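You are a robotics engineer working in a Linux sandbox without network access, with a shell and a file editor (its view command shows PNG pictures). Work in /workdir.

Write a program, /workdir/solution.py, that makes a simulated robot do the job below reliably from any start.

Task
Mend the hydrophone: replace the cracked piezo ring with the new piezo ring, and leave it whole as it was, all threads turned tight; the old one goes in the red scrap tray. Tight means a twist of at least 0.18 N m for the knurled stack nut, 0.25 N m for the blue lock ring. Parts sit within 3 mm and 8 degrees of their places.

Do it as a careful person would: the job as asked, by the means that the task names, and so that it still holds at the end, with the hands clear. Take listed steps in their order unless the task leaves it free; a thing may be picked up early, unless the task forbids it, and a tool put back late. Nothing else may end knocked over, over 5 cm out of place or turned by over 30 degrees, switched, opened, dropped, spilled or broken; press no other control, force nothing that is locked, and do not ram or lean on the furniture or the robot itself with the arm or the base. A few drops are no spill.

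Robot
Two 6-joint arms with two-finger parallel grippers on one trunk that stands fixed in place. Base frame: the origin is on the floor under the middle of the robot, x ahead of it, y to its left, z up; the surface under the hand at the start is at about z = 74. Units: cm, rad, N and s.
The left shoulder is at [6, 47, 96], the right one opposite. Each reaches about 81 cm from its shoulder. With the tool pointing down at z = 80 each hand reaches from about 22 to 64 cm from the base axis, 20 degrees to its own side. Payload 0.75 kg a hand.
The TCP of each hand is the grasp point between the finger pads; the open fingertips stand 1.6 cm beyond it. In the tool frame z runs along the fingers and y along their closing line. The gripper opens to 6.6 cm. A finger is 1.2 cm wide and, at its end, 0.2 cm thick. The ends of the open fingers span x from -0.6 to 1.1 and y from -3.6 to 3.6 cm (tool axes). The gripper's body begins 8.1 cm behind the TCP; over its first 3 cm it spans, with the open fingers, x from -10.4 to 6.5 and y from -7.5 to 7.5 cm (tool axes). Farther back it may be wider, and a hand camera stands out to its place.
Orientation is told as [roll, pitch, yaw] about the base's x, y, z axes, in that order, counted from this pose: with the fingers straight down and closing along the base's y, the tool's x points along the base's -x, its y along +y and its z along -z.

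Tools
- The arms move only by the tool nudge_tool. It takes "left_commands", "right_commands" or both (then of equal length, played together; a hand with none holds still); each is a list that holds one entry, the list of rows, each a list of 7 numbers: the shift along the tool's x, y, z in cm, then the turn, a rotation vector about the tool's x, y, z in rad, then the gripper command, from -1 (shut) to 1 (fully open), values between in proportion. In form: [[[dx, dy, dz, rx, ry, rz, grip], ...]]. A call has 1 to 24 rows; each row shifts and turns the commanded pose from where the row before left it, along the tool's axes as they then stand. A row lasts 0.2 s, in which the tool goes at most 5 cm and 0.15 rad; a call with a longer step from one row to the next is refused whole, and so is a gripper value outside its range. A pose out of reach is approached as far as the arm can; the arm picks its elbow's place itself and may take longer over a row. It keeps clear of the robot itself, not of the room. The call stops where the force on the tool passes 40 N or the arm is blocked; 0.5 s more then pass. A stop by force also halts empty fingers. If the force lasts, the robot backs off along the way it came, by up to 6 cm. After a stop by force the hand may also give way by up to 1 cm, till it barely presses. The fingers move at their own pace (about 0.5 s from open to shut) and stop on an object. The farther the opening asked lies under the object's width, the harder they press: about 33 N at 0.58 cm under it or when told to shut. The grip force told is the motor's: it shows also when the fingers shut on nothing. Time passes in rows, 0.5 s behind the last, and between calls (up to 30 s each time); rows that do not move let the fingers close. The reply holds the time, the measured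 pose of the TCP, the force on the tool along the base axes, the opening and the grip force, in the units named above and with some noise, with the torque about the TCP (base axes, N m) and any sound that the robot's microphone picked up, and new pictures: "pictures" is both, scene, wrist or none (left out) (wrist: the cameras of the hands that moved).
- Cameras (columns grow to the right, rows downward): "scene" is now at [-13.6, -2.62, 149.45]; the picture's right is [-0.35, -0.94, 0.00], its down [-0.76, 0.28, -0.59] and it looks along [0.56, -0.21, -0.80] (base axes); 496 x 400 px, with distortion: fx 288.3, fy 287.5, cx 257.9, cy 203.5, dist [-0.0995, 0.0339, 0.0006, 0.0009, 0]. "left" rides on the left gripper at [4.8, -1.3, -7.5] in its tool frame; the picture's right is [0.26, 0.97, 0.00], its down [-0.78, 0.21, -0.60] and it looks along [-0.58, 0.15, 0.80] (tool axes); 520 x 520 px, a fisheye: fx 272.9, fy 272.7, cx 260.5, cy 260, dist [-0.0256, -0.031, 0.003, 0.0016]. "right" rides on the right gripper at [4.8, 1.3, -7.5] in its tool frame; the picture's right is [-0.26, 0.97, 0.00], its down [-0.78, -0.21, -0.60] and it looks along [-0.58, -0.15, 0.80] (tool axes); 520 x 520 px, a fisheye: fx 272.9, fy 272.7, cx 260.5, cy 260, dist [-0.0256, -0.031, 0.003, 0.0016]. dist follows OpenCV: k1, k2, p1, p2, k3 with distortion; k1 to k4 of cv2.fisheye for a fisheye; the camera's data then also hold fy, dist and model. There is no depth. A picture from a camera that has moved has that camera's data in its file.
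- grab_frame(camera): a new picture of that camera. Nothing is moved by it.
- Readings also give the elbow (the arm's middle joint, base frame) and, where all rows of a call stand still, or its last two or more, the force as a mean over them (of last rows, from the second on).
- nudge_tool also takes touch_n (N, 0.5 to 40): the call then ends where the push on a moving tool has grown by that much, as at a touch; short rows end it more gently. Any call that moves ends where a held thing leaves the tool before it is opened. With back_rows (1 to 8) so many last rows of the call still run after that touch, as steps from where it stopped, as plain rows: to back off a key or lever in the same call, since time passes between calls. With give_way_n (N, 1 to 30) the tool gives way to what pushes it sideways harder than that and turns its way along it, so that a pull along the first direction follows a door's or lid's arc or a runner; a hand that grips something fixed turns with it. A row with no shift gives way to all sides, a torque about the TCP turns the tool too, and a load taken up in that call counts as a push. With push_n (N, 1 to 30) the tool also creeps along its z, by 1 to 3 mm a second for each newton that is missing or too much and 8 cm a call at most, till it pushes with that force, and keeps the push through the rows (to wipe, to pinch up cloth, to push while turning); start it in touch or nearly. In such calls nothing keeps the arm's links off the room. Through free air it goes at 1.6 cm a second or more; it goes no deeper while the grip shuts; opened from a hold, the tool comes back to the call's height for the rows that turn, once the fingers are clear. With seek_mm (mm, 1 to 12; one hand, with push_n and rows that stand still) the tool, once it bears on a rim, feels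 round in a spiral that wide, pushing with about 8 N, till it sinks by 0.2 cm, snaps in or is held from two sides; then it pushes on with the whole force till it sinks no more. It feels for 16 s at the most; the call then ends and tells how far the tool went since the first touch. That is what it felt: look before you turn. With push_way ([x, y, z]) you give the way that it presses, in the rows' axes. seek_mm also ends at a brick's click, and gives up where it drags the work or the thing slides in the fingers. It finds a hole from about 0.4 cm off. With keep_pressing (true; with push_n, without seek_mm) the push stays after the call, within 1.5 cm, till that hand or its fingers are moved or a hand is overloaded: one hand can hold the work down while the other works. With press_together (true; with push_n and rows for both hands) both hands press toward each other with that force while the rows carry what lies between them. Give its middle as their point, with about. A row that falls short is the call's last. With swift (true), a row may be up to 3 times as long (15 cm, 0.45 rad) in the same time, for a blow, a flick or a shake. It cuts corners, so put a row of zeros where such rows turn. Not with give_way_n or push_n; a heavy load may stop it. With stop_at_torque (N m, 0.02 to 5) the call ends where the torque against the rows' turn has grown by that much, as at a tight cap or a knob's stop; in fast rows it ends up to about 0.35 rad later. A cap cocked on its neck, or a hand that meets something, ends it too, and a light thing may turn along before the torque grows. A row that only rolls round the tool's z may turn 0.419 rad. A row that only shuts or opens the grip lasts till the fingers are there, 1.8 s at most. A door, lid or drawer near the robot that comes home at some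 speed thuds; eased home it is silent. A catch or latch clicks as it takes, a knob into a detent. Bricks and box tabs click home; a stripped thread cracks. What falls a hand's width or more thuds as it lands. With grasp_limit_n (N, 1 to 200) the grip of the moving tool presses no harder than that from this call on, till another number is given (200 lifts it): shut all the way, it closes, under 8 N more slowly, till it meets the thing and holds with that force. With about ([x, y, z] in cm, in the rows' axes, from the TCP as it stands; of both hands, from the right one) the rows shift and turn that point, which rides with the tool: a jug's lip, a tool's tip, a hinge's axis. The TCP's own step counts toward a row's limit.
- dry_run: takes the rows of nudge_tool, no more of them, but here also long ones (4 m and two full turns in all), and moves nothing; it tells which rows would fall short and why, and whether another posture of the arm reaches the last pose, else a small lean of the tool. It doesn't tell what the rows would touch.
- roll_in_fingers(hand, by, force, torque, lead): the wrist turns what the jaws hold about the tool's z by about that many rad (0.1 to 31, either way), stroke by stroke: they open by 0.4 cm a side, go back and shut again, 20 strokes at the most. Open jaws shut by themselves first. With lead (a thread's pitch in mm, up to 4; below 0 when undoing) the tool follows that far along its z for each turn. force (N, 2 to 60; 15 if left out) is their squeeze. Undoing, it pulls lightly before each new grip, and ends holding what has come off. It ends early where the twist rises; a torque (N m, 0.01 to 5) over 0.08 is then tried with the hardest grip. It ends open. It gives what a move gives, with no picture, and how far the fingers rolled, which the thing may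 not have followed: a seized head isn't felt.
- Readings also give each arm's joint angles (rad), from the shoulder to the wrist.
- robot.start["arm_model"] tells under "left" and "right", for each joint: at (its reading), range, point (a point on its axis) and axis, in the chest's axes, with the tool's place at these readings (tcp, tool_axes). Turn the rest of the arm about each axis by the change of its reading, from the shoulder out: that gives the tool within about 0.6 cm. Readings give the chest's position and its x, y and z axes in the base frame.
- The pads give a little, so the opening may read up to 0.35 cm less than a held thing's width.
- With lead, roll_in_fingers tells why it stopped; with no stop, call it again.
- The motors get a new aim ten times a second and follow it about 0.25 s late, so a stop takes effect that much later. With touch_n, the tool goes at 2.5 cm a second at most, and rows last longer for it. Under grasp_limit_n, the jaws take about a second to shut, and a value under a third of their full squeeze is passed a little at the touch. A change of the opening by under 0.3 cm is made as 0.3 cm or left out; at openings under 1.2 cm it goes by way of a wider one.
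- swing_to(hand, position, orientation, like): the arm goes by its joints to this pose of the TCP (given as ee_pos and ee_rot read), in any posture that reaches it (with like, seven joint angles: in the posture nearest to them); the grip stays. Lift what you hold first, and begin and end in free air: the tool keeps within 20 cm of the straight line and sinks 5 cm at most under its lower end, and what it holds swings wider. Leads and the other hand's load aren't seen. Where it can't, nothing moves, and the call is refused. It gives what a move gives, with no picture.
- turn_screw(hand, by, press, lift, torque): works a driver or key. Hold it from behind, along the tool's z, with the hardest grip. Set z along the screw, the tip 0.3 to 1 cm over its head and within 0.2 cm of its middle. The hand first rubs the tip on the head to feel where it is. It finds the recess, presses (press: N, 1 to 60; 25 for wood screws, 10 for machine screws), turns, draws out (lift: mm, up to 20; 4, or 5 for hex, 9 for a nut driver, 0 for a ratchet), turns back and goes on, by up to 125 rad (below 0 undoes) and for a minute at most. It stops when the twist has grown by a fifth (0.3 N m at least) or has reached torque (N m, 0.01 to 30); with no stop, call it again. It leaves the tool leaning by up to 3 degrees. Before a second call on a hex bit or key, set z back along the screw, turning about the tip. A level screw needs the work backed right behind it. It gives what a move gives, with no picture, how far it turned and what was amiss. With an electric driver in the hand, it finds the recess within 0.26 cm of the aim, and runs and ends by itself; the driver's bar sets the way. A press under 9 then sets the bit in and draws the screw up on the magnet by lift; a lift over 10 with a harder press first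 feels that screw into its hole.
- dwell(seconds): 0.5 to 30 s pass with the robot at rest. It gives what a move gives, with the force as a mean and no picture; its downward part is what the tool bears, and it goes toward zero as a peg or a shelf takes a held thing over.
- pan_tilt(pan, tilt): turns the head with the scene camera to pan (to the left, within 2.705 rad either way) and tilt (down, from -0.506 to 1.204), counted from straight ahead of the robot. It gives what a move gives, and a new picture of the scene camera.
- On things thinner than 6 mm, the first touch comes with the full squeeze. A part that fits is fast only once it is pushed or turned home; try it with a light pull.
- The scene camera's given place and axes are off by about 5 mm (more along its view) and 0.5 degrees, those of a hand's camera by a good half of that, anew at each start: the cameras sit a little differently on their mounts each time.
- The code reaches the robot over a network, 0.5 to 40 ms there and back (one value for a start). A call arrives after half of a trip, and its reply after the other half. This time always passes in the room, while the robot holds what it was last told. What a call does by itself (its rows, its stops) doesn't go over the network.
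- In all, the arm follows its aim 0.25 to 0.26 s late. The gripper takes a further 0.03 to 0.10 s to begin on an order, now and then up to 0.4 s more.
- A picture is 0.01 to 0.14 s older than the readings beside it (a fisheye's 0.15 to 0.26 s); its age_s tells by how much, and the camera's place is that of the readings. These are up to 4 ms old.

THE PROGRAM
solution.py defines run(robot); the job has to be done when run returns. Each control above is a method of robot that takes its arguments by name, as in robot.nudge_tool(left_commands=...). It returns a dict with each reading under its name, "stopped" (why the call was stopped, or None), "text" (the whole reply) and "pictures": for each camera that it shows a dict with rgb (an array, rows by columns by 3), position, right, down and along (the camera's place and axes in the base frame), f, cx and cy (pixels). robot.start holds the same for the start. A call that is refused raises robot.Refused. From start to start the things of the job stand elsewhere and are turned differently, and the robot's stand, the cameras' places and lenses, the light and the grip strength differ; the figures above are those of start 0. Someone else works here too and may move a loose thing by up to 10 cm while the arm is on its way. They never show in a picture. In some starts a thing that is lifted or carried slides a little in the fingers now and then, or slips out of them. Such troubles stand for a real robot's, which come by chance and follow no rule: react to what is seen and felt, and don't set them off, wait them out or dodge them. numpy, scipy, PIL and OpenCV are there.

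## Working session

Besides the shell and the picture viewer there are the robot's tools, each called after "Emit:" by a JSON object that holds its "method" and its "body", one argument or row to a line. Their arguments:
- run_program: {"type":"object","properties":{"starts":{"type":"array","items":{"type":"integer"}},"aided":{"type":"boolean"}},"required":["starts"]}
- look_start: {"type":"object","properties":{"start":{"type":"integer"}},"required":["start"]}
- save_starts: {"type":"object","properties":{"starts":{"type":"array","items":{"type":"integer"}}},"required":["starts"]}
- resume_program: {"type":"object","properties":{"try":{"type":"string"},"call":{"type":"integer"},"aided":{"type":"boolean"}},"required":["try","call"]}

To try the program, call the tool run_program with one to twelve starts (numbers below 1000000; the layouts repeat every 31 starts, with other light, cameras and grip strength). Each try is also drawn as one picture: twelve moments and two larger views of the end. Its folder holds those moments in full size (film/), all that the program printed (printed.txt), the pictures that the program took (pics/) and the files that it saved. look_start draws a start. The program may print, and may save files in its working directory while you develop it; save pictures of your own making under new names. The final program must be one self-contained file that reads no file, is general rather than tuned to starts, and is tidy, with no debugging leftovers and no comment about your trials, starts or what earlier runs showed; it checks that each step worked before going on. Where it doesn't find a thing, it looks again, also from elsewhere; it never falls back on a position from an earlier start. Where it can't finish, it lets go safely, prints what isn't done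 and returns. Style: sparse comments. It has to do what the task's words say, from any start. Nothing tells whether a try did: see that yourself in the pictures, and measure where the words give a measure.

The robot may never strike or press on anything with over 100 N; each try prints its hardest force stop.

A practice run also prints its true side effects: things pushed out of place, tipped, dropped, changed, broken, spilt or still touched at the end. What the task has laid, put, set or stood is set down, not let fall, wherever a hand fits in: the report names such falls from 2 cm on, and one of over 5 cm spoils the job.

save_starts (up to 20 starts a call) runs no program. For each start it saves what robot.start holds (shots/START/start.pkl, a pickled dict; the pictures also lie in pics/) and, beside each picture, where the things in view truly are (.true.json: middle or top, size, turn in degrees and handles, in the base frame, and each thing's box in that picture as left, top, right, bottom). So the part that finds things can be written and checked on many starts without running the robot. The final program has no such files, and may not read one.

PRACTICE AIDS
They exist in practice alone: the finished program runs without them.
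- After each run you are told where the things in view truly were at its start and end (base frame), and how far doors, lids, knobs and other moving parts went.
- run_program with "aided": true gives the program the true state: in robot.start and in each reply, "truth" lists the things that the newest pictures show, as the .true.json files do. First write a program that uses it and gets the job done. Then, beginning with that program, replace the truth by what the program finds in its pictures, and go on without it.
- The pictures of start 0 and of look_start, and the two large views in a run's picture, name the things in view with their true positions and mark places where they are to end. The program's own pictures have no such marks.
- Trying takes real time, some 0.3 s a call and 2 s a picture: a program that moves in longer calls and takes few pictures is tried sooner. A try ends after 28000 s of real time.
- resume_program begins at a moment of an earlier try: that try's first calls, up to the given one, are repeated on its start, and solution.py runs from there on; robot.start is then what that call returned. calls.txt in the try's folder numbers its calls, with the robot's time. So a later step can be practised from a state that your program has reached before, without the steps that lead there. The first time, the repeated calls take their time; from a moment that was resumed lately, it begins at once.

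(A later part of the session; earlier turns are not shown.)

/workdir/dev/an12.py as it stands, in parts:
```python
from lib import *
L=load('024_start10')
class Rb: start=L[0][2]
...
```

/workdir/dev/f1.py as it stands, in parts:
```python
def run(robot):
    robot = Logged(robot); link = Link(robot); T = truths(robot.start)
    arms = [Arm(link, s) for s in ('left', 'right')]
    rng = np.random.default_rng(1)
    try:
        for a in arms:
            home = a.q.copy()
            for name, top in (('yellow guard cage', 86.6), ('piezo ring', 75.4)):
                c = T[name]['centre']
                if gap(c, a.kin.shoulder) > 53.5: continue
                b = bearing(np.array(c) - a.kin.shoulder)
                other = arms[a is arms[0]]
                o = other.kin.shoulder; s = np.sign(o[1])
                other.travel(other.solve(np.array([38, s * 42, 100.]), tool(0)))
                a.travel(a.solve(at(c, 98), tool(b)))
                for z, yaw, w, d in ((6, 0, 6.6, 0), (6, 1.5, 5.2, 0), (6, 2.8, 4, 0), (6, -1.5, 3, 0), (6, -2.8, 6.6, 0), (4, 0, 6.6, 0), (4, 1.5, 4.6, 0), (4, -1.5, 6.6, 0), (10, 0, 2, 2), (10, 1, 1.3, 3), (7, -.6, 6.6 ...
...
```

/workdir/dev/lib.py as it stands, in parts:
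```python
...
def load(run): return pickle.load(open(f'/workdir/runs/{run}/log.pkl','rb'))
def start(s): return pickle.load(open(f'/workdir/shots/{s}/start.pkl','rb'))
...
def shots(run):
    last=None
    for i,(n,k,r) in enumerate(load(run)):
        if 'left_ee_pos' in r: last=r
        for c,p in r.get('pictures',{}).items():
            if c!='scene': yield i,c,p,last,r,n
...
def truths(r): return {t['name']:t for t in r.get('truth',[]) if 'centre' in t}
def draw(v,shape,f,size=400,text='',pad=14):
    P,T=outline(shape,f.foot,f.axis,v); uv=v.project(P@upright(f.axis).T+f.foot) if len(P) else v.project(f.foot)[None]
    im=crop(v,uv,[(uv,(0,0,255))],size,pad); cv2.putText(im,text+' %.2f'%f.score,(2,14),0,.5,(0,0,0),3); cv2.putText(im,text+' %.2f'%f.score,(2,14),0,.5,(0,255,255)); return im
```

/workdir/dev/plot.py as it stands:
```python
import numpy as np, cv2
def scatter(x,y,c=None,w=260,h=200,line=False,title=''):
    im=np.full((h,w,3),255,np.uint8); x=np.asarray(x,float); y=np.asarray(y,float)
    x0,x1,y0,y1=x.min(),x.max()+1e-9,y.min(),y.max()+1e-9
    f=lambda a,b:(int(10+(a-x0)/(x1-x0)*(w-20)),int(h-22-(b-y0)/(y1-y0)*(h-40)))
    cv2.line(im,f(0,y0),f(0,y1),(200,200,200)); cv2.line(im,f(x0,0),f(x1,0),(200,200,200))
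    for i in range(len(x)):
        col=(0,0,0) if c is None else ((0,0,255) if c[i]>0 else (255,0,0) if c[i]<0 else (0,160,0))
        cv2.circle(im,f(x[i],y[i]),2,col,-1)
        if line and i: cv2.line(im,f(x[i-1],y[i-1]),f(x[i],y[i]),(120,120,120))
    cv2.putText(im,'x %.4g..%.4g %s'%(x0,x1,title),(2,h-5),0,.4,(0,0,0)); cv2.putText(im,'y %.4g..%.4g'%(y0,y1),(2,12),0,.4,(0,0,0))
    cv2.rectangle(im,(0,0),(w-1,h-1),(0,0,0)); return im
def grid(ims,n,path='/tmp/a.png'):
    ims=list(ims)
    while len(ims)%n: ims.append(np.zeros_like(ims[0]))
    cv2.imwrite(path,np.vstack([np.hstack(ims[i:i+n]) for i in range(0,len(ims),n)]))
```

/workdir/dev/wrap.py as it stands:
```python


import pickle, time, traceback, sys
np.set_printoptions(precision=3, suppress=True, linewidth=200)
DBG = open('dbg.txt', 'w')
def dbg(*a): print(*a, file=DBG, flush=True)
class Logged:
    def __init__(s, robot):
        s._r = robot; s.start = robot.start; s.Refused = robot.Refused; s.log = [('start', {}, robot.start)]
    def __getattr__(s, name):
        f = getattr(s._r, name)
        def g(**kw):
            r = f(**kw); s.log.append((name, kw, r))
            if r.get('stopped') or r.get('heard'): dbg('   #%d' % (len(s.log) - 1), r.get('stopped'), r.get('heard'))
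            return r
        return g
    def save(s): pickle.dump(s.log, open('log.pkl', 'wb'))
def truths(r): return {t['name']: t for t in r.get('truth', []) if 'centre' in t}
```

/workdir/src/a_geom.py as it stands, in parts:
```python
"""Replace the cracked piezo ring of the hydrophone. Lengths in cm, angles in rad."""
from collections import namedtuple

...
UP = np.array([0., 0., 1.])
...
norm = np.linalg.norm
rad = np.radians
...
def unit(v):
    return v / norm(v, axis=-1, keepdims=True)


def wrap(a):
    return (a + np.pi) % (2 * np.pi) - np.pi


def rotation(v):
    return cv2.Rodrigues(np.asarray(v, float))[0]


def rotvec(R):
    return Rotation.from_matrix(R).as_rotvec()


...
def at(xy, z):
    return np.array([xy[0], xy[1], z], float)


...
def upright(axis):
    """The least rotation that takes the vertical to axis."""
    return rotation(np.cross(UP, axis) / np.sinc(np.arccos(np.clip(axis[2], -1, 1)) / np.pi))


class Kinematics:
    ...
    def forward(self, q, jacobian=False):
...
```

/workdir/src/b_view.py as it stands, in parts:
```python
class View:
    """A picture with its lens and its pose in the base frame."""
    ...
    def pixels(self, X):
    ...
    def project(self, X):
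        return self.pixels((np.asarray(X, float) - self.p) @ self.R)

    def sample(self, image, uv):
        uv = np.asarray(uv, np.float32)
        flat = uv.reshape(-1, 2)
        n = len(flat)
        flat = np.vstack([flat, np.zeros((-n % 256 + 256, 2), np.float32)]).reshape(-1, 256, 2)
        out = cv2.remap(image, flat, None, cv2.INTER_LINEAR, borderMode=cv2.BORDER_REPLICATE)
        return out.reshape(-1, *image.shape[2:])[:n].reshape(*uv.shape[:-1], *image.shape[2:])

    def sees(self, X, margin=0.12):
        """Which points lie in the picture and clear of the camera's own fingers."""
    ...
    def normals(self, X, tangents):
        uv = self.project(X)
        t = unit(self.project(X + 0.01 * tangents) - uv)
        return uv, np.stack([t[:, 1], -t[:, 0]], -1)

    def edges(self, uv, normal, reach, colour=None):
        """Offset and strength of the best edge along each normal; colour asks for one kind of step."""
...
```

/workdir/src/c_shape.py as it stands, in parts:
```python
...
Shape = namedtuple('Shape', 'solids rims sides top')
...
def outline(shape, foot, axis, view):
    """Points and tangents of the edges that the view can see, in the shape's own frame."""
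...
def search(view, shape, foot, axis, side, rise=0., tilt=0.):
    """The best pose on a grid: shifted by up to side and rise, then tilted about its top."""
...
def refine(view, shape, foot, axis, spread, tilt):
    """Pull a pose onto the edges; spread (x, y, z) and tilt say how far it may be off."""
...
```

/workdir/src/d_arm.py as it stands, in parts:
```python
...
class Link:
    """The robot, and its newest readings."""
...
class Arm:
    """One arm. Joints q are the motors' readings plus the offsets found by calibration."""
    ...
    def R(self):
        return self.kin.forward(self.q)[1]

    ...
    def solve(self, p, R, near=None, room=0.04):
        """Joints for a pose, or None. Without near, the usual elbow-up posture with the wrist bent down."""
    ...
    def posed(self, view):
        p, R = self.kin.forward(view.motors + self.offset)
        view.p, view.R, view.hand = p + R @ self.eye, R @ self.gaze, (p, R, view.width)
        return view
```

View /tmp/a.png

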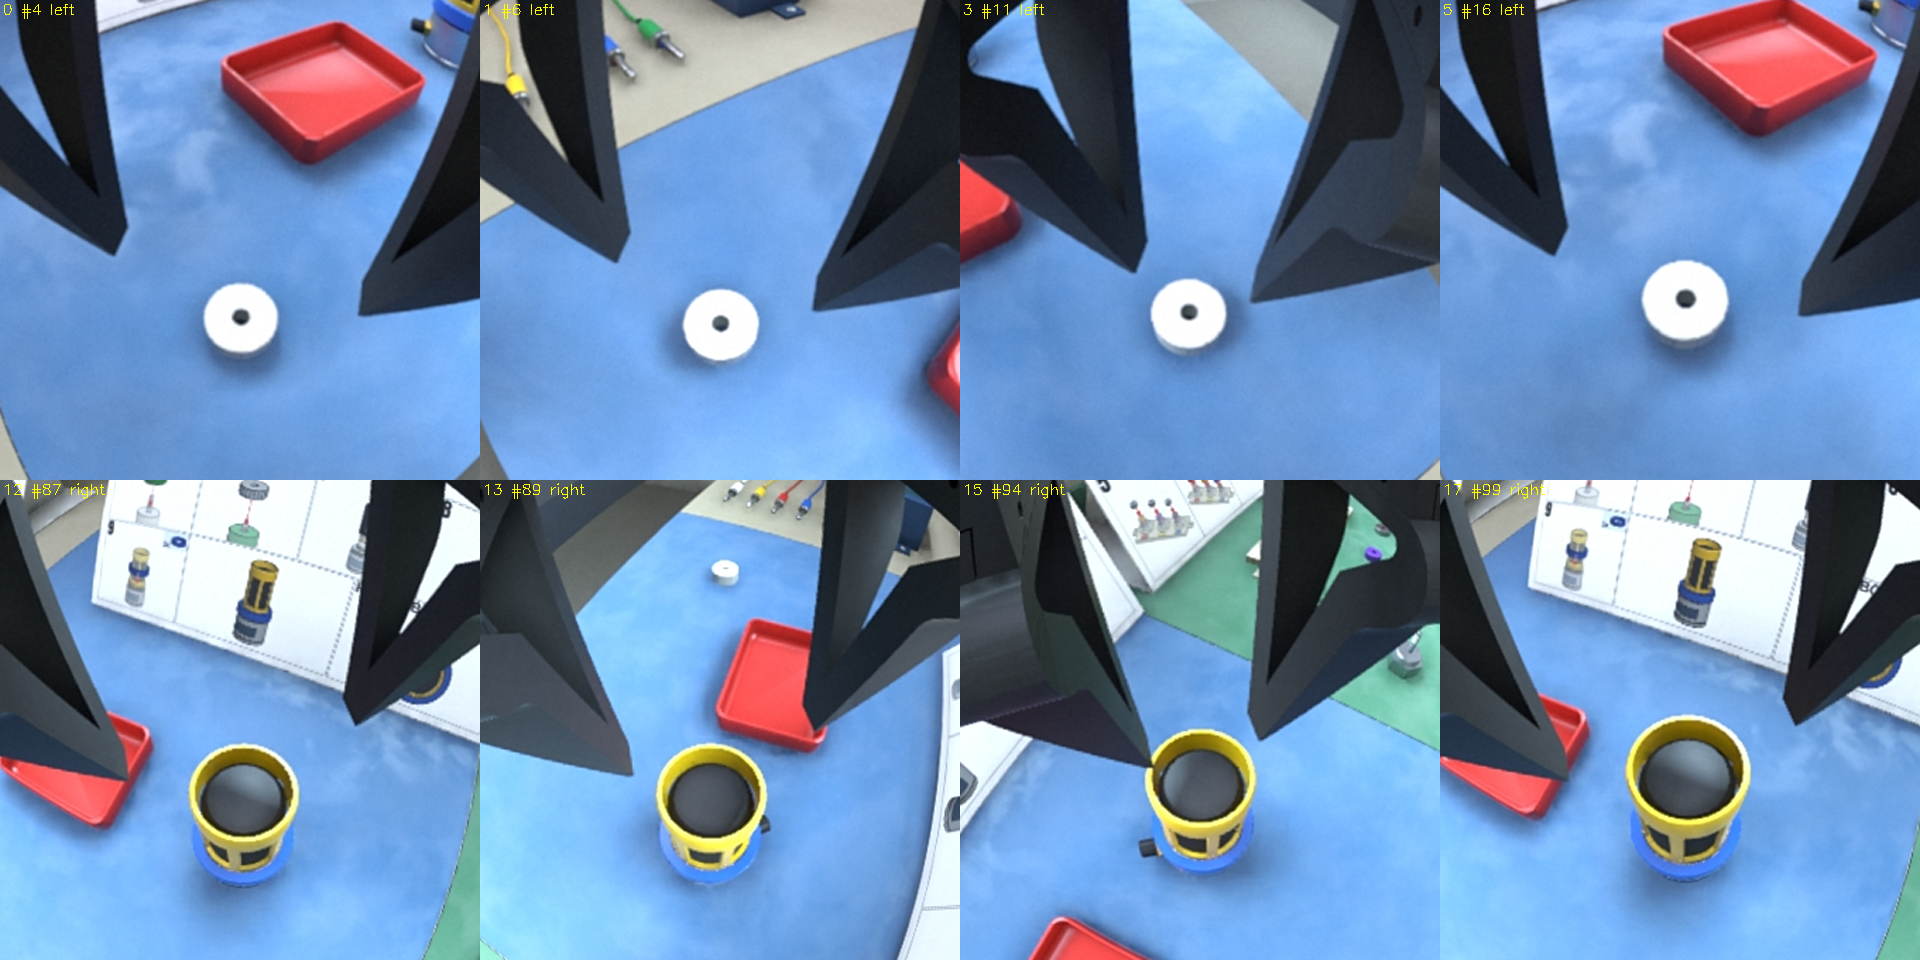

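```bash
cd /workdir; cat >> src/b_view.py <<'E'

    def rays(self, uv):
        m = (np.asarray(uv, float) - self.c) / self.f
        X = np.concatenate([m, np.ones_like(m[..., :1])], -1)
        if self.fisheye:
            d = np.hypot(m[..., 0], m[..., 1]) + 1e-12
            t = d
            for _ in range(10):
                t = np.minimum(d / np.polyval([*self.k[::-1], 1], np.minimum(t * t, 1.5)), 1.5)
            X[..., :2] *= (np.tan(t) / d)[..., None]
        else:
            for _ in range(10):
                X[..., :2] += m - (self.pixels(X) - self.c) / self.f
        return unit(X) @ self.R.T

    def on_level(self, uv, z):
        ray = self.rays(uv)
        return self.p + ray * ((z - self.p[2]) / np.minimum(ray[..., 2], -1e-3))[..., None]
E
cat > dev/an13.py <<'E'
from lib import *
from scipy.sparse import lil_matrix
def fing(G,w):
    xa,xb,za,xc,ta,xe,ye,yc,y0,zb=G; P=[];T=[]
    for s in (-1,1):
        A=np.array([xa,y0,za]);B=np.array([xb,y0,za+zb]);C=np.array([xc,yc,-3.]);A2=A+[0,ta,0];E=np.array([xe,ye,-3.])
        for a,b,fr in ((A2,E,np.linspace(.05,.7,8)),(B,A,np.linspace(.25,.75,4)),(C,B,1-np.linspace(.05,.8,8))):
            P.append((a+(b-a)*fr[:,None]+[0,w/2,0])*[1,s,1]); T.append(np.tile(unit(b-a)*[1,s,1]*s,(len(fr),1)))
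    return np.vstack(P),np.vstack(T)
def coarse(v,uv,n):
    L=np.log(cv2.GaussianBlur(v.image.mean(2),(0,0),1)+15); sh=np.stack(np.meshgrid(np.arange(-22,23),np.arange(-22,23)),-1).reshape(-1,1,2)
    sc=np.tanh((v.sample(L,uv+sh+2*n)-v.sample(L,uv+sh-2*n))/.5).mean(1); return sh[sc.argmax(),0]
sets=[]
for run in ('024_start10','024_start13','024_start4','024_start19'):
    L=load(run); 
    class Rb: start=L[0][2]
    l=Link(Rb); A={s:Arm(l,s) for s in ('left','right')}; T=truths(Rb.start); V={}
    for i,c,p,last,r,n in shots(run):
        l.reply=r; v=View(p); v.motors=A[c].motors; v.width=A[c].width; V.setdefault(c,[]).append(v)
    for c in V:
        name='yellow guard cage' if A[c].kin.forward(V[c][0].motors)[0][2]>90 else 'piezo ring'
        sets.append(dict(arm=A[c],views=V[c],cage=name[0]=='y',c=at(T[name]['centre'],74),eye=A[c].eye.copy(),gaze=A[c].gaze.copy(),run=run))
G=np.array([1.04,-.08,1.58,-.86,.05,2.2,1.2,.15,0,0]); sig=np.array([.25]*3+[.006]*3); col=np.ones(3)/3
def mount(S,m): S['arm'].eye=S['eye']+m[:3]; S['arm'].gaze=S['gaze']@rotation(m[3:])
def intool(v,S): v.p=S['arm'].eye; v.R=S['arm'].gaze
if __name__=='__main__':
  for S in sets: S['m']=np.zeros(6)
  for it,reach in enumerate((5,4,3,2,2,2)):
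    for S in sets:
        S['f']=[]; mount(S,S['m'])
        for v in S['views']:
            intool(v,S); P,T=fing(G,v.width); uv,n=v.normals(P,T)
            if it==0:
                for h in (slice(0,20),slice(20,40)): uv[h]+=coarse(v,uv[h],n[h])
            d,g=v.edges(uv,n,reach,col); S['f'].append((uv+d[:,None]*n,n,(g>6)*(v.width>2.9)))
    def res(x):
        o=[(x[:10]-G)/.3]
        for k,S in enumerate(sets):
            m=x[10+6*k:16+6*k]; mount(S,m); o.append(m/sig)
            for v,(q,n,ok) in zip(S['views'],S['f']):
                intool(v,S); o.append(((v.project(fing(x[:10],v.width)[0])-q)*n).sum(1)*ok/.5)
        return np.concatenate(o)
    o=least_squares(res,np.r_[G,np.concatenate([S['m'] for S in sets])],loss='soft_l1',max_nfev=12,x_scale='jac'); G=o.x[:10]
    for k,S in enumerate(sets): S['m']=o.x[10+6*k:16+6*k]
    print(it,G,np.median(abs(o.fun[o.fun!=0]))*.5)
  print(np.sqrt(np.diag(np.linalg.inv(o.jac.T@o.jac)))[:16])
  for S in sets:
    mount(S,S['m']); print(S['run'],S['arm'].side,S['m'])
    for v,(q,n,ok) in zip(S['views'],S['f']):
        intool(v,S); r=((v.project(fing(G,v.width)[0])-q)*n).sum(1)
        if S is sets[0] or S is sets[1]: print('  ',v.width,np.array([np.median(r[a:b]) for a,b in ((0,8),(8,12),(12,20),(20,28),(28,32),(32,40))]).round(2))
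  pickle.dump((G,[S['m'] for S in sets]),open('/tmp/g.pkl','wb'))
E
time python3 dev/an13.py
```

```text
0 [ 1.029 -0.032  1.582 -1.01   0.05   2.189  1.259  0.161 -0.003  0.028] 0.4932009977293391
1 [ 0.958 -0.027  1.739 -1.597  0.152  1.997  1.973  0.405 -0.007 -0.   ] 0.10698318919958044
2 [ 0.901 -0.064  1.772 -1.767  0.239  1.888  2.227  0.464 -0.008  0.003] 0.09091396572363111
3 [ 0.857 -0.103  1.774 -1.825  0.256  1.839  2.261  0.472 -0.007  0.005] 0.09001213585770133
4 [ 0.835 -0.126  1.769 -1.85   0.253  1.81   2.276  0.472 -0.008  0.009] 0.08422535656575317
5 [ 0.821 -0.139  1.767 -1.862  0.258  1.797  2.275  0.473 -0.008  0.007] 0.08575229710557786
[0.11  0.11  0.128 0.117 0.021 0.113 0.061 0.014 0.003 0.016 0.109 0.018 0.127 0.003 0.002 0.001]
024_start10 right [ 0.264  0.079 -0.352  0.001  0.001  0.001]
   6.6 [ 0.12  0.08  0.1  -0.1   2.49  0.08]
   6.6 [ 0.02 -0.07  0.23  0.01  0.23 -0.07]
   5.2 [-0.06  0.02  0.07  0.03  0.06  0.09]
   4.0 [0.09 0.12 0.13 0.02 0.13 0.2 ]
   3.0 [0.1  0.02 0.29 0.01 0.06 0.  ]
   6.6 [-0.05 -0.06 -0.15 -0.12 -0.01 -0.01]
   6.6 [-0.09 -0.04  0.09  0.05  1.38  0.04]
   4.6 [-0.04  0.12  0.04  0.    0.07  0.04]
   6.6 [-0.02 -0.06 -0.18 -0.08 -0.02 -0.02]
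   2.08 [ 0.26 -0.12  0.02  0.21 -0.24 -0.01]
   1.27 [ 0.21 -0.01 -0.06  0.18  0.79  0.39]
   6.6 [-0.03 -0.12 -0.19  0.1  -0.14 -0.1 ]
   6.6 [ 0.1  -0.02 -0.06 -0.04  0.12 -0.21]
024_start10 left [-0.319  0.148  0.175  0.002  0.001  0.002]
   6.6 [-0.01  0.13  0.03  0.06 -0.02 -0.02]
   6.6 [ 0.05  0.02 -0.04 -0.01  0.07  0.02]
   5.2 [-0.12  0.06  0.04 -0.06  0.   -0.11]
   4.0 [-0.07  0.03  0.06  0.02 -0.03 -0.03]
   3.0 [0.02 0.07 0.08 0.1  0.07 0.11]
   6.6 [-0.08  0.02 -0.09 -0.    0.06 -0.07]
   6.6 [ 0.05 -0.05 -0.06 -0.01  0.06  0.04]
   4.6 [-0.04  0.1   0.04 -0.01 -0.04 -0.01]
   6.6 [-0.06 -0.03 -0.15  0.09  0.04  0.03]
   2.02 [0.17 0.19 0.22 0.13 0.1  0.12]
   1.32 [0.09 0.31 0.61 0.14 0.02 0.03]
   6.6 [ 0.08  0.02 -0.   -0.01  0.05  0.02]
   6.6 [ 0.09  0.04 -0.1  -0.01  0.03  0.02]
024_start13 right [-0.22   0.167  0.106  0.    -0.002 -0.002]
024_start13 left [ 0.454 -0.038 -0.032  0.004  0.009 -0.004]
024_start4 right [-0.279  0.303  0.722 -0.002  0.005  0.007]
024_start4 left [ 0.507  0.279 -0.505 -0.004  0.002  0.002]
024_start19 right [ 0.145  0.365 -0.443 -0.003  0.003  0.004]
024_start19 left [-0.222  0.009  0.34   0.001  0.004  0.005]
real	0m48.257s
user	0m51.109s
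sys	0m0.591s
```

```bash
cd /workdir; cat > dev/an14.py <<'E'
from an13 import *
G,ms=pickle.load(open('/tmp/g.pkl','rb'))
sets=[S for S in sets]
for S,m in zip(sets,ms): S['m']=m; mount(S,m)
D=np.array([1.39,.3,2.15,1.95,2.85,5.6,12.6,1.4])
def shape(D,cage):
    if cage: return Shape([(2.6,0,4.2),(D[4],4.2,D[5]),(1.85,5.6,11.8),(D[2],10.9,D[6])],[(D[2],D[6]),(D[3],D[6]),(D[4],D[5])],[],D[6])
    return Shape([(D[0],0,D[7])],[(D[0],D[7]),(D[1],D[7])],[],D[7])
def blob(v,S,top):
    im=v.image; r,g,b=im[...,0],im[...,1],im[...,2]
    m=((np.minimum(r,g)-b>50) if S['cage'] else (r>0.85*b)&(r>150)).astype(np.uint8); uv=v.project(top); yy,xx=np.mgrid[:520,:520]
    m[np.hypot(xx-uv[0],yy-uv[1])>75]=0; n,lab,st,ce=cv2.connectedComponentsWithStats(m); k=1+st[1:,4].argmax(); return ce[k]
ims=[]
for S in sets:
    if S['run'].endswith('19'): S['views']=S['views'][:9]
    sh=shape(D,S['cage']); S['fits']=[]; a=S['arm']
    for v in S['views']:
        a.posed(v); top=S['c']+sh.top*UP; f=v.on_level(blob(v,S,top),top[2]-.4*S['cage']); f[2]=74
        f,ax=search(v,sh,f,UP,1.2,1.0,0.1*S['cage']); F=refine(v,sh,f,ax,[1,1,1],.1 if S['cage'] else .03)
        S['fits'].append(((F.foot-v.p)@v.R,F.axis@v.R,F.score))
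        if S is sets[0] or S is sets[1]: ims.append(draw(v,sh,F,300))
grid(ims[:24],6)
# edge points per view
def rimpts(D,cage):
    sh=shape(D,cage); P=[];T=[]
    for (r,z),n in zip(sh.rims,(50,40,40) if cage else (40,14)):
        a=np.linspace(0,2*np.pi,n,endpoint=False); P.append(np.c_[r*np.cos(a),r*np.sin(a),np.full(n,z)]); T.append(np.c_[-np.sin(a),np.cos(a),0*a])
    return np.vstack(P),np.vstack(T)
for S in sets:
    S['o']=[]; S['f']=[]; a=S['arm']; sh=shape(D,S['cage'])
    for v,(f,ax,sc) in zip(S['views'],S['fits']):
        a.posed(v); f=v.p+v.R@f; ax=v.R@ax; P,T=rimpts(D,S['cage']); Q=upright(ax); X=P@Q.T+f
        vis=outline(sh,f,ax,v)[0]; ok=np.array([len(vis)>0 and norm(vis-p,axis=1).min()<.2 for p in P])&v.sees(X)
        if S['cage']: ok[50:90]&=norm(P[50:90,None]-vis[None],axis=2).min(1)<.16
        uv,n=v.normals(X,T@Q.T); d,g=v.edges(uv,n,2); S['o'].append((uv+d[:,None]*n,n,ok*(g>6)*(sc>.6)))
        intool(v,S); P,T=fing(G,v.width); uv,n=v.normals(P,T); d,g=v.edges(uv,n,2,col); S['f'].append((uv+d[:,None]*n,n,(g>6)*(v.width>2.9)))
so=rad([1,1,1,3,1.5,3]); sig=np.array([.35]*3+[.006]*3); sn=np.array([.02]*3+[.0008]*3)
N=18; idx=[]; k=N
for S in sets: S['k']=k; k+=15+6*len(S['views'])
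x0=np.zeros(k); x0[:10]=G; x0[10:18]=D
for S in sets: x0[S['k']:S['k']+6]=S['m']
def block(x,S,j):
    k=S['k']; a=S['arm']; mount(S,x[k:k+6]); a.offset=x[k+6:k+12]; v=S['views'][j]; u=x[k+15+6*j:k+21+6*j]
    intool(v,S); q,n,ok=S['f'][j]; r1=((v.project(fing(x[:10],v.width)[0])-q)*n).sum(1)*ok/.4
    a.posed(v); c=S['c']+x[k+12:k+15]; v.p=c+shape(D,S['cage']).top*UP+rotation(u[3:])@(v.p-c-shape(D,S['cage']).top*UP)+u[:3]; v.R=rotation(u[3:])@v.R
    q,n,ok=S['o'][j]; r2=((v.project(rimpts(x[10:18],S['cage'])[0]+c)-q)*n).sum(1)*ok/.5
    return np.r_[r1,r2,u/sn]
x=x0.copy()
for it in range(9):
    H=np.zeros((len(x),)*2); b=np.zeros(len(x)); prior=np.full(len(x),1e3); mean=np.zeros(len(x)); mean[:18]=x0[:18]; prior[:18]=.5; prior[2]=prior[16]=prior[17]=1e-3; mean[2]=1.6; tot=[]
    for S in sets:
        k=S['k']; prior[k:k+15]=np.r_[sig,so,.3,.3,.3]
        for j in range(len(S['views'])):
            I=np.r_[np.arange(N),k+np.arange(15),k+15+6*j+np.arange(6)]; r=block(x,S,j); J=[]
            for i in I: y=x.copy(); y[i]+=1e-5; J.append((block(y,S,j)-r)/1e-5)
            J=np.array(J).T; w=1/np.sqrt(1+r**2) if it<5 else 1/(1+r**2/2); w[-6:]=1; H[np.ix_(I,I)]+=J.T*w@J; b[I]+=J.T@(w*r); tot.append(r[40:-6][r[40:-6]!=0])
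    H+=np.diag(prior**-2.); b+=(x-mean)/prior**2; x-=np.linalg.solve(H,b); print(it,np.median(abs(np.concatenate(tot)))*.5)
sd=np.sqrt(np.diag(np.linalg.inv(H))); print('G',x[:10],sd[:10]); print('D',x[10:18],sd[10:18])
for S in sets:
    k=S['k']; u=x[k+15:k+15+6*len(S['views'])].reshape(-1,6); print(S['run'],S['arm'].side,S['cage'],'m',x[k:k+6],'off',np.degrees(x[k+6:k+12]).round(2),'c',x[k+12:k+15],'sd',sd[k+14].round(2),'u',u.std(0))
pickle.dump(x,open('/tmp/x.pkl','wb'))
E
time python3 dev/an14.py
```

```text
Traceback (most recent call last):
  File "/workdir/dev/an14.py", line 18, in <module>
    a.posed(v); top=S['c']+sh.top*UP; f=v.on_level(blob(v,S,top),top[2]-.4*S['cage']); f[2]=74
                                                   ~~~~^^^^^^^^^
  File "/workdir/dev/an14.py", line 12, in blob
    m[np.hypot(xx-uv[0],yy-uv[1])>75]=0; n,lab,st,ce=cv2.connectedComponentsWithStats(m); k=1+st[1:,4].argmax(); return ce[k]
                                                                                              ~~~~~~~~~~~~~~~^^
ValueError: attempt to get argmax of an empty sequence

real	0m4.483s
user	0m3.542s
sys	0m1.058s
```

View /tmp/a.png

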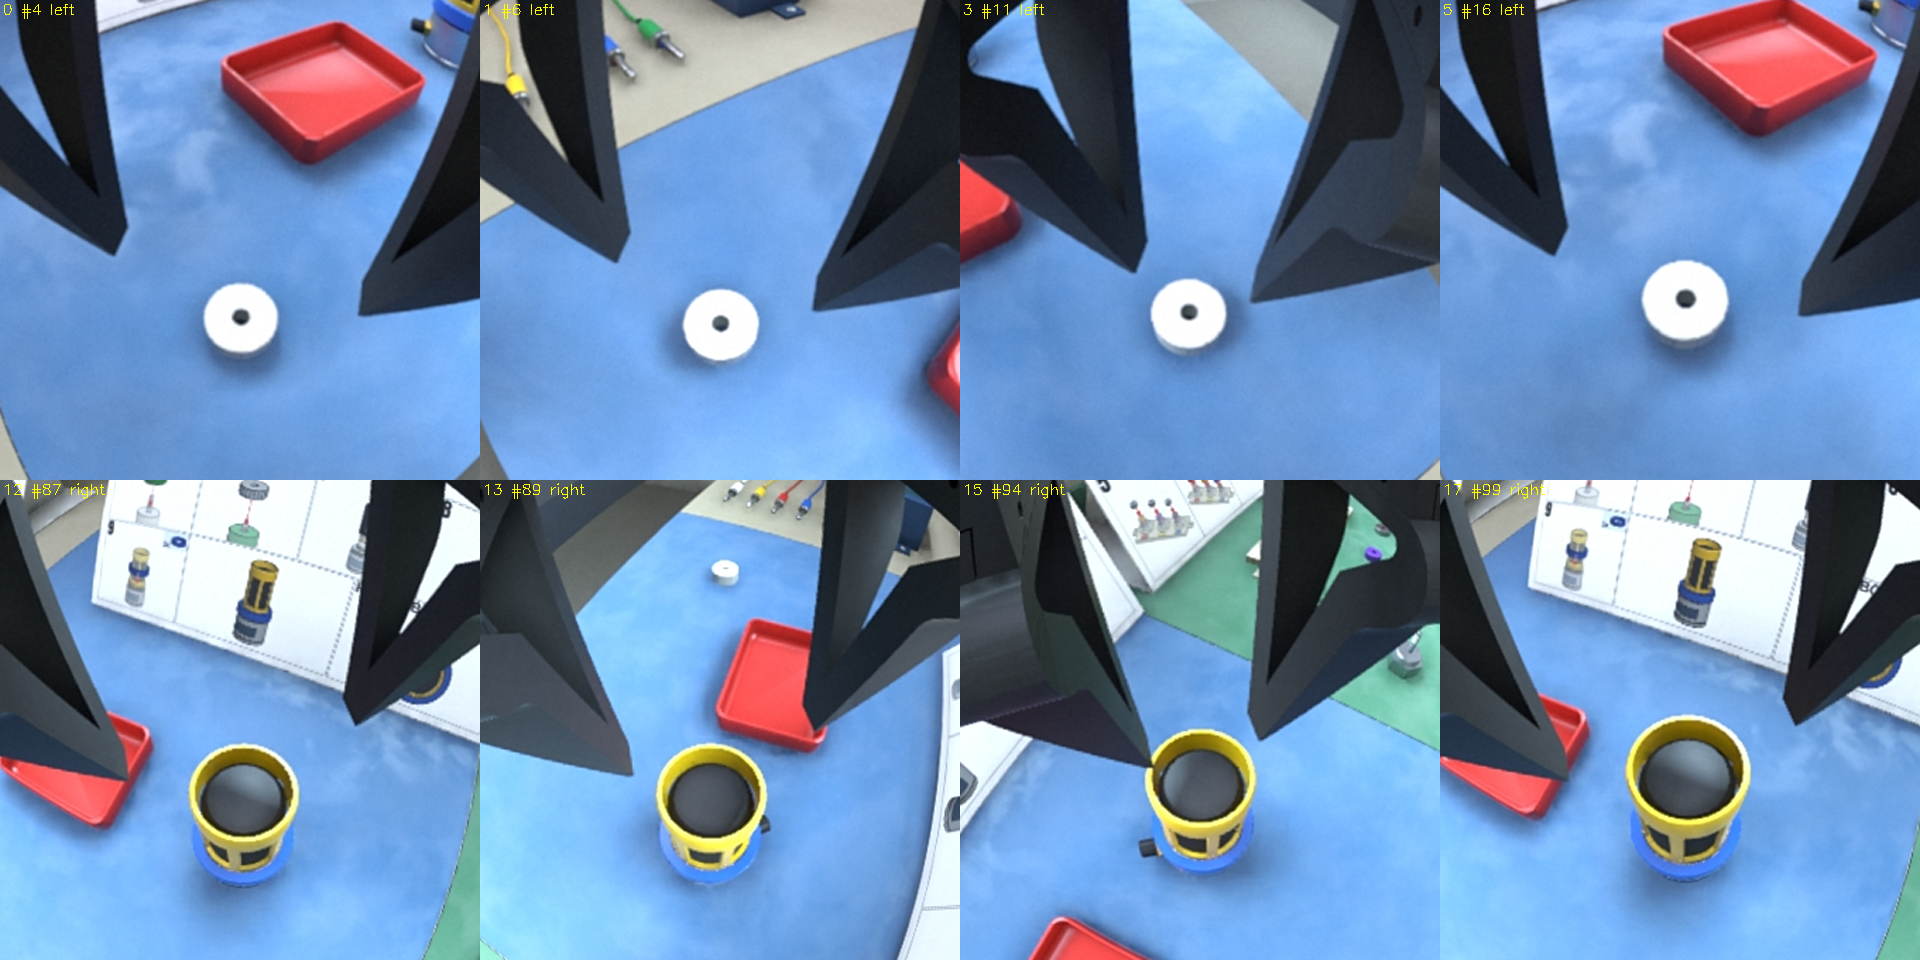

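```bash
cd /workdir; python3 - <<'E'
s=open('dev/an14.py').read()
s=s.replace("for S,m in zip(sets,ms): S['m']=m; mount(S,m)\n","for S,m in zip(sets,ms): S['m']=m; mount(S,m); S['views']=S['views'][1:]\nsets=[S for S in sets if S['views']]\nfor S in sets:\n    S['cage']=bool(S['arm'].kin.forward(S['views'][0].motors)[0][2]>90); S['c']=at(truths(load(S['run'])[0][2])['yellow guard cage' if S['cage'] else 'piezo ring']['centre'],74)\n")
s=s.replace("; k=1+st[1:,4].argmax(); return ce[k]","\n    return ce[1+st[1:,4].argmax()] if n>1 else uv")
open('dev/an14.py','w').write(s)
E
time python3 dev/an14.py
```

```text
0 5.268509483512136
1 0.49670427478592066
2 0.27019937567789004
3 0.23053629008811172
4 0.22796951880018784
5 0.2280217457962503
6 0.22322397785114345
7 0.22189504430510498
8 0.22217919974434752
G [ 0.876 -0.091  1.6   -1.707  0.24   1.846  2.206  0.454 -0.005  0.   ] [0.01  0.01  0.001 0.016 0.017 0.014 0.024 0.005 0.002 0.013]
D [ 1.418  0.313  2.117  1.898  2.827  5.526 12.6    1.4  ] [0.003 0.002 0.003 0.003 0.006 0.032 0.001 0.001]
024_start10 right True m [ 0.394  0.073 -0.5   -0.007  0.003  0.002] off [ 0.18  0.23 -0.32  0.1  -1.3  -4.07] c [0.394 0.263 0.044] sd 0.14 u [0.046 0.04  0.035 0.    0.    0.   ]
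024_start10 left False m [-0.21   0.152  0.015 -0.004 -0.001  0.001] off [-0.72 -0.16 -0.73  1.3   2.47  3.64] c [-0.214  0.062  0.275] sd 0.2 u [0.011 0.011 0.008 0.    0.    0.   ]
024_start13 right True m [-0.111  0.169 -0.055 -0.006 -0.    -0.001] off [-0.86 -0.59  0.24  2.7   0.2  -1.36] c [-0.108  0.002  0.139] sd 0.13 u [0.035 0.034 0.01  0.    0.    0.   ]
024_start13 left False m [ 0.567 -0.031 -0.187 -0.002  0.007 -0.005] off [-0.44 -0.23  0.    1.16  0.48 -1.68] c [-0.015 -0.046 -0.026] sd 0.28 u [0.003 0.013 0.003 0.    0.    0.   ]
024_start4 left True m [ 0.628  0.271 -0.651 -0.011  0.001  0.001] off [ 1.26  0.55 -0.44 -0.8  -1.38  7.31] c [-0.109 -0.444 -0.328] sd 0.13 u [0.033 0.039 0.018 0.    0.    0.   ]
024_start19 right False m [ 0.263  0.359 -0.601 -0.008  0.005  0.005] off [ 0.88 -0.96  1.77 -1.22 -2.92 -2.2 ] c [ 0.056 -0.038 -0.15 ] sd 0.23 u [0.053 0.024 0.011 0.    0.    0.   ]
real	0m27.625s
user	0m26.901s
sys	0m1.216s
```

View /tmp/a.png

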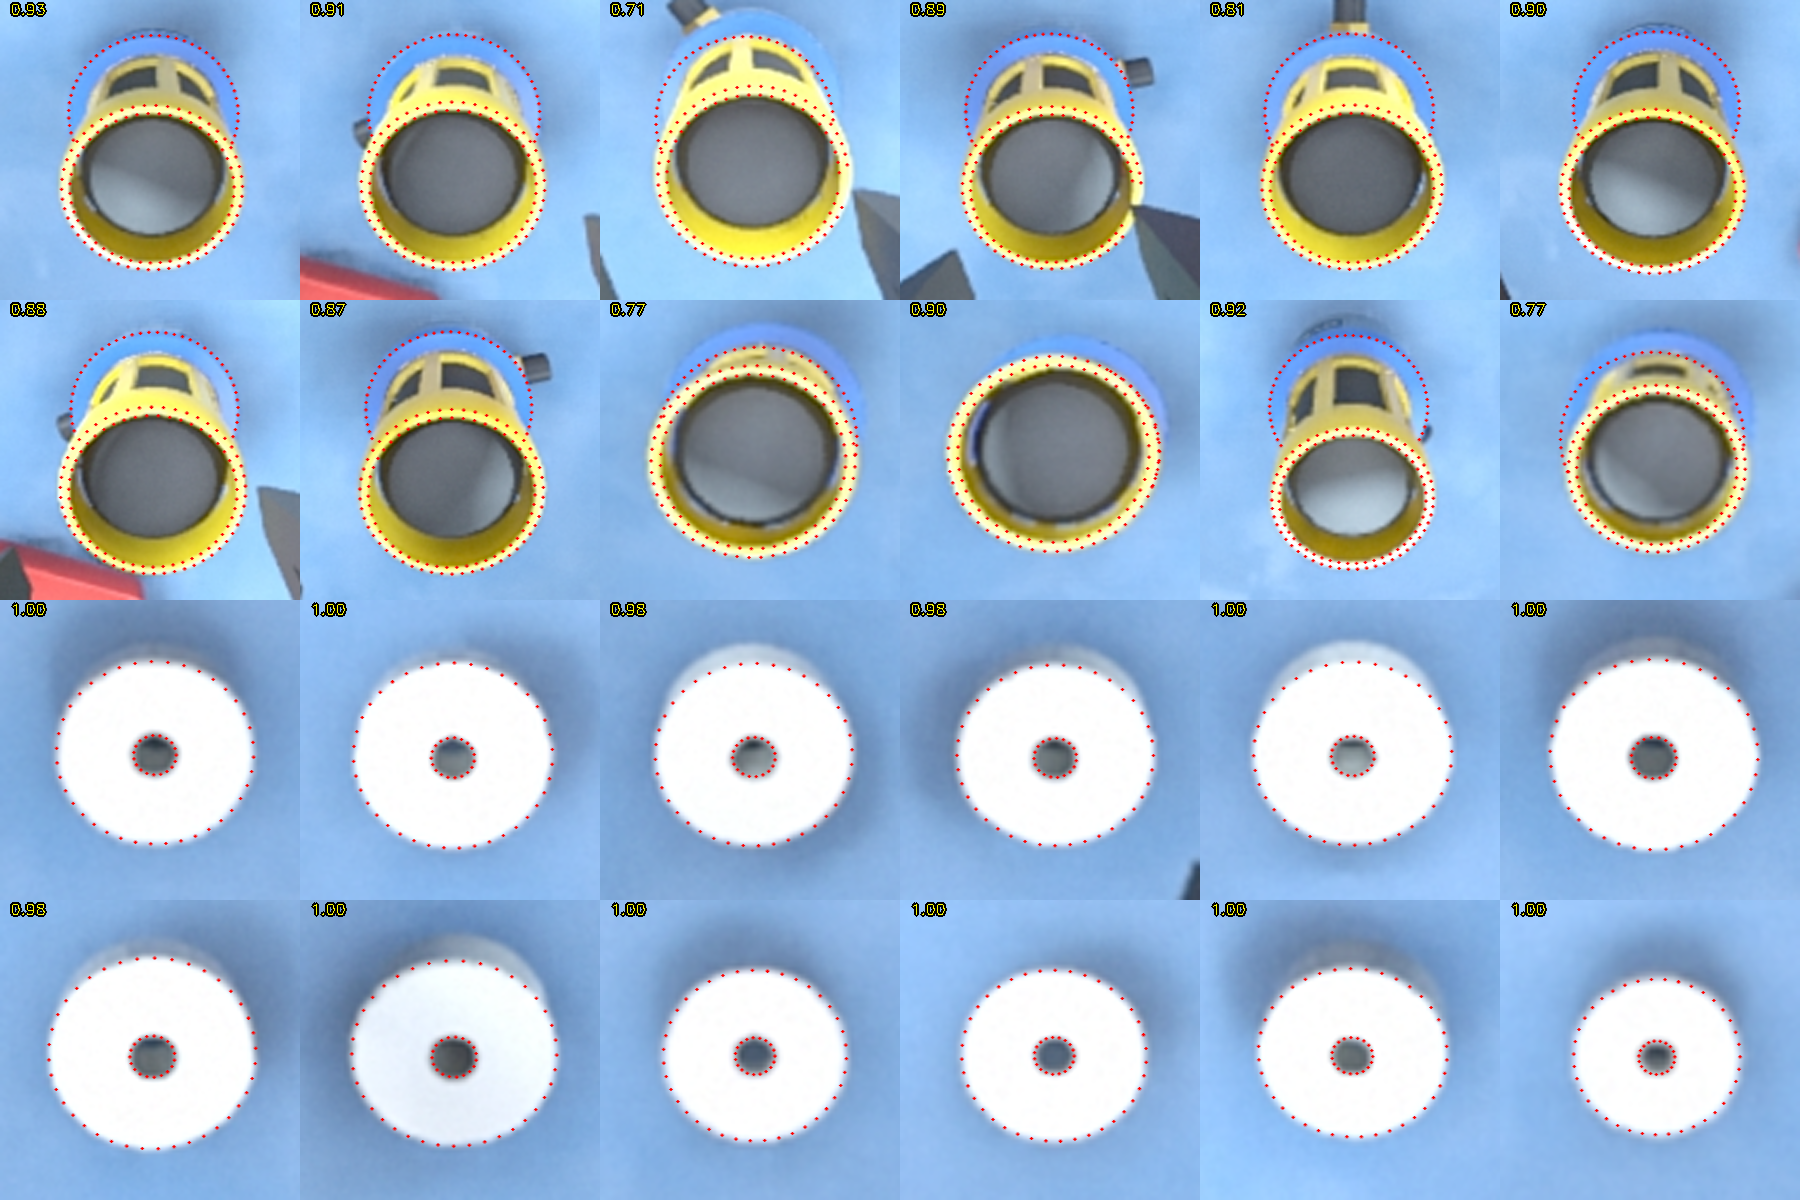

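```bash
cd /workdir
cat > src/e_calib.py <<'E'


# The lines along which a finger stands out against what lies behind it, for a shut gripper.
FINGER_LINES = np.array([[(0.925, 0.33, 1.37), (1.555, 1.61, -1.62)], [(0.15, 0, 1.6), (0.635, 0, 1.6)],
                         [(-1.385, 0.36, -2.08), (-0.17, 0.02, 1.37)]])
MOUNT_SPREAD = np.array([0.35, 0.35, 0.35, 0.006, 0.006, 0.006])
OFFSET_SPREAD = rad([1, 1, 1, 3, 2, 4])


def fit_mount(arm, views):
    """Find where the camera really sits from the outline of the fingers, which is the same in all views."""
    view = copy(views[0])
    view.image = np.mean([v.image for v in views], 0)
    points, tangents = [], []
    for side in (-1, 1):
        for (a, b), n in zip(FINGER_LINES, (10, 4, 10)):
            points.append((np.linspace(a, b, n) + [0, view.width / 2, 0]) * [1, side, 1])
            tangents.append(np.tile(unit(b - a) * [side, 1, side], (n, 1)))
    points, tangents = np.vstack(points), np.vstack(tangents)

    def seen(m):
        view.p, view.R = arm.eye + m[:3], arm.gaze @ rotation(m[3:])
        return view.normals(points, tangents)

    m = np.zeros(6)
    uv, normal = seen(m)
    light = np.log(view.image.mean(2) + 15)
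    shifts = np.mgrid[-36:37, -36:37].reshape(2, -1).T[:, None]
    for half in np.split(np.arange(len(uv)), 2):
        outside, inside = (view.sample(light, uv[half] + shifts + s * normal[half]) for s in (2, -2))
        uv[half] += shifts[np.tanh(2 * (outside - inside)).mean(1).argmax()]
    for reach in (4, 4, 3, 2, 2):
        offset, strength = view.edges(uv, normal, reach, np.ones(3) / 3)
        found, way = uv + offset[:, None] * normal, normal * (strength > 4)[:, None]
        fit = least_squares(lambda m: np.r_[((seen(m)[0] - found) * way).sum(1) / 0.4, m / MOUNT_SPREAD], m,
                            loss='soft_l1')
        m = fit.x
        uv, normal = seen(m)
    arm.eye, arm.gaze = view.p, view.R
    return np.mean((np.abs(fit.fun[:-6]) < 1.5) & (strength > 4))


def fit_joints(arm, sights, guess):
    """Joint offsets from sights (view, point in the camera's frame) of one point at a known height."""
    def misfit(x):
        arm.offset, out = x[:6], [x[:6] / OFFSET_SPREAD, (x[6:] - guess[:2]) / 0.7]
        for view, point in sights:
            arm.posed(view)
            e, ray = (at(x[6:], guess[2]) - view.p) @ view.R - point, unit(point)
            out.append((e - 0.75 * (e @ ray) * ray) / (0.003 * norm(point)))
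        return np.concatenate(out)

    x = np.r_[arm.offset, guess[:2]]
    for loss in ('linear', 'cauchy'):
        x = least_squares(misfit, x, loss=loss, f_scale=2, x_scale=np.r_[OFFSET_SPREAD, 1, 1]).x
    return at(x[6:], guess[2]), norm(misfit(x)[8:].reshape(-1, 3), axis=1)
E
sed -i 's/^from collections import namedtuple/from collections import namedtuple\nfrom copy import copy/' src/a_geom.py
cat > dev/an15.py <<'E'
from lib import *
M={'left':[],'right':[]}; Q=[]
for s in list(range(20))+list(range(31,51)):
    class Rb: start=start(s)
    l=Link(Rb)
    for c in M:
        a=Arm(l,c); v=View(Rb.start['pictures'][c]); v.width=a.width; e,g=a.eye,a.gaze; q=fit_mount(a,[v]); Q.append(q); M[c].append(np.r_[a.eye-e,rotvec(g.T@a.gaze)*10])
        if q<.8 or s==1: print(s,c,q,M[c][-1])
for c in M: print(c,np.mean(M[c],0),np.std(M[c],0))
print(np.percentile(Q,[0,10,50]))
E
time python3 dev/an15.py
```

```text
1 left 0.8333333333333334 [-0.129 -0.021  0.151 -0.123 -0.034 -0.03 ]
1 right 0.9166666666666666 [ 0.089  0.105  0.082 -0.081  0.022  0.001]
5 left 0.7708333333333334 [-0.098 -0.158  0.771 -0.055  0.278 -0.226]
10 right 0.7916666666666666 [ 0.151 -0.343  0.244 -0.046  0.137 -0.155]
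16 left 0.7708333333333334 [-0.407 -0.742  1.633 -0.027  0.214 -0.277]
19 left 0.75 [-0.617 -0.385  1.56  -0.063  0.19  -0.159]
34 left 0.7708333333333334 [-0.32  -0.787  1.09  -0.036  0.281 -0.276]
35 left 0.75 [-0.418 -0.568  1.637 -0.06   0.291 -0.261]
40 left 0.75 [-0.05  -0.285  1.243 -0.1    0.211 -0.277]
40 right 0.75 [-0.013 -0.034  0.364 -0.025  0.163 -0.101]
50 left 0.7083333333333334 [-0.489 -0.474  1.718 -0.025  0.208 -0.194]
left [ 0.061 -0.099  0.201 -0.063  0.058 -0.058] [0.334 0.271 0.689 0.032 0.101 0.1  ]
right [ 0.037  0.018  0.022 -0.07   0.019  0.004] [0.284 0.204 0.302 0.032 0.049 0.05 ]
[0.708 0.79  0.958]
real	0m6.400s
user	0m6.205s
sys	0m0.460s
```

```bash
cd /workdir; python3 - <<'E'
s=open('src/e_calib.py').read()
a=s.index("    m = np.zeros(6)\n"); b=s.index("    for reach in (4, 4, 3, 2, 2):")
s=s[:a]+'''    normal = seen(np.zeros(6))[1]
    light = np.log(view.image.mean(2) + 15)
    shifts = np.mgrid[-16:17, -16:17, -8:9].reshape(3, -1).T * [0.08, 0.06, 0.14]
    uv = view.project(points - shifts[:, None])
    contrast = np.tanh(3 * (view.sample(light, uv + 2 * normal) - view.sample(light, uv - 2 * normal))).mean(1)
    m = np.r_[shifts[np.argmax(contrast - 0.05 * (shifts ** 2).sum(1))], 0, 0, 0]
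    uv, normal = seen(m)
'''+s[b:].replace("(4, 4, 3, 2, 2)","(3, 2, 2)")
s=s.replace("(1.555, 1.61, -1.62)","(1.578, 1.61, -1.62)").replace("(-1.385, 0.36, -2.08)","(-1.36, 0.36, -2.08)")
open('src/e_calib.py','w').write(s)
E
time python3 dev/an15.py
```

```text
1 left 0.8333333333333334 [-0.07  -0.028  0.184 -0.194 -0.041 -0.039]
1 right 0.9166666666666666 [ 0.146  0.121  0.115 -0.15   0.022  0.01 ]
40 right 0.75 [ 0.04  -0.042  0.388 -0.081  0.185 -0.091]
left [ 0.243 -0.003 -0.082 -0.125 -0.003 -0.017] [0.269 0.183 0.343 0.036 0.026 0.03 ]
right [ 0.106  0.046  0.016 -0.136  0.021  0.022] [0.29  0.179 0.319 0.035 0.04  0.036]
[0.75  0.894 0.958]
real	0m13.026s
user	0m11.880s
sys	0m1.832s
```

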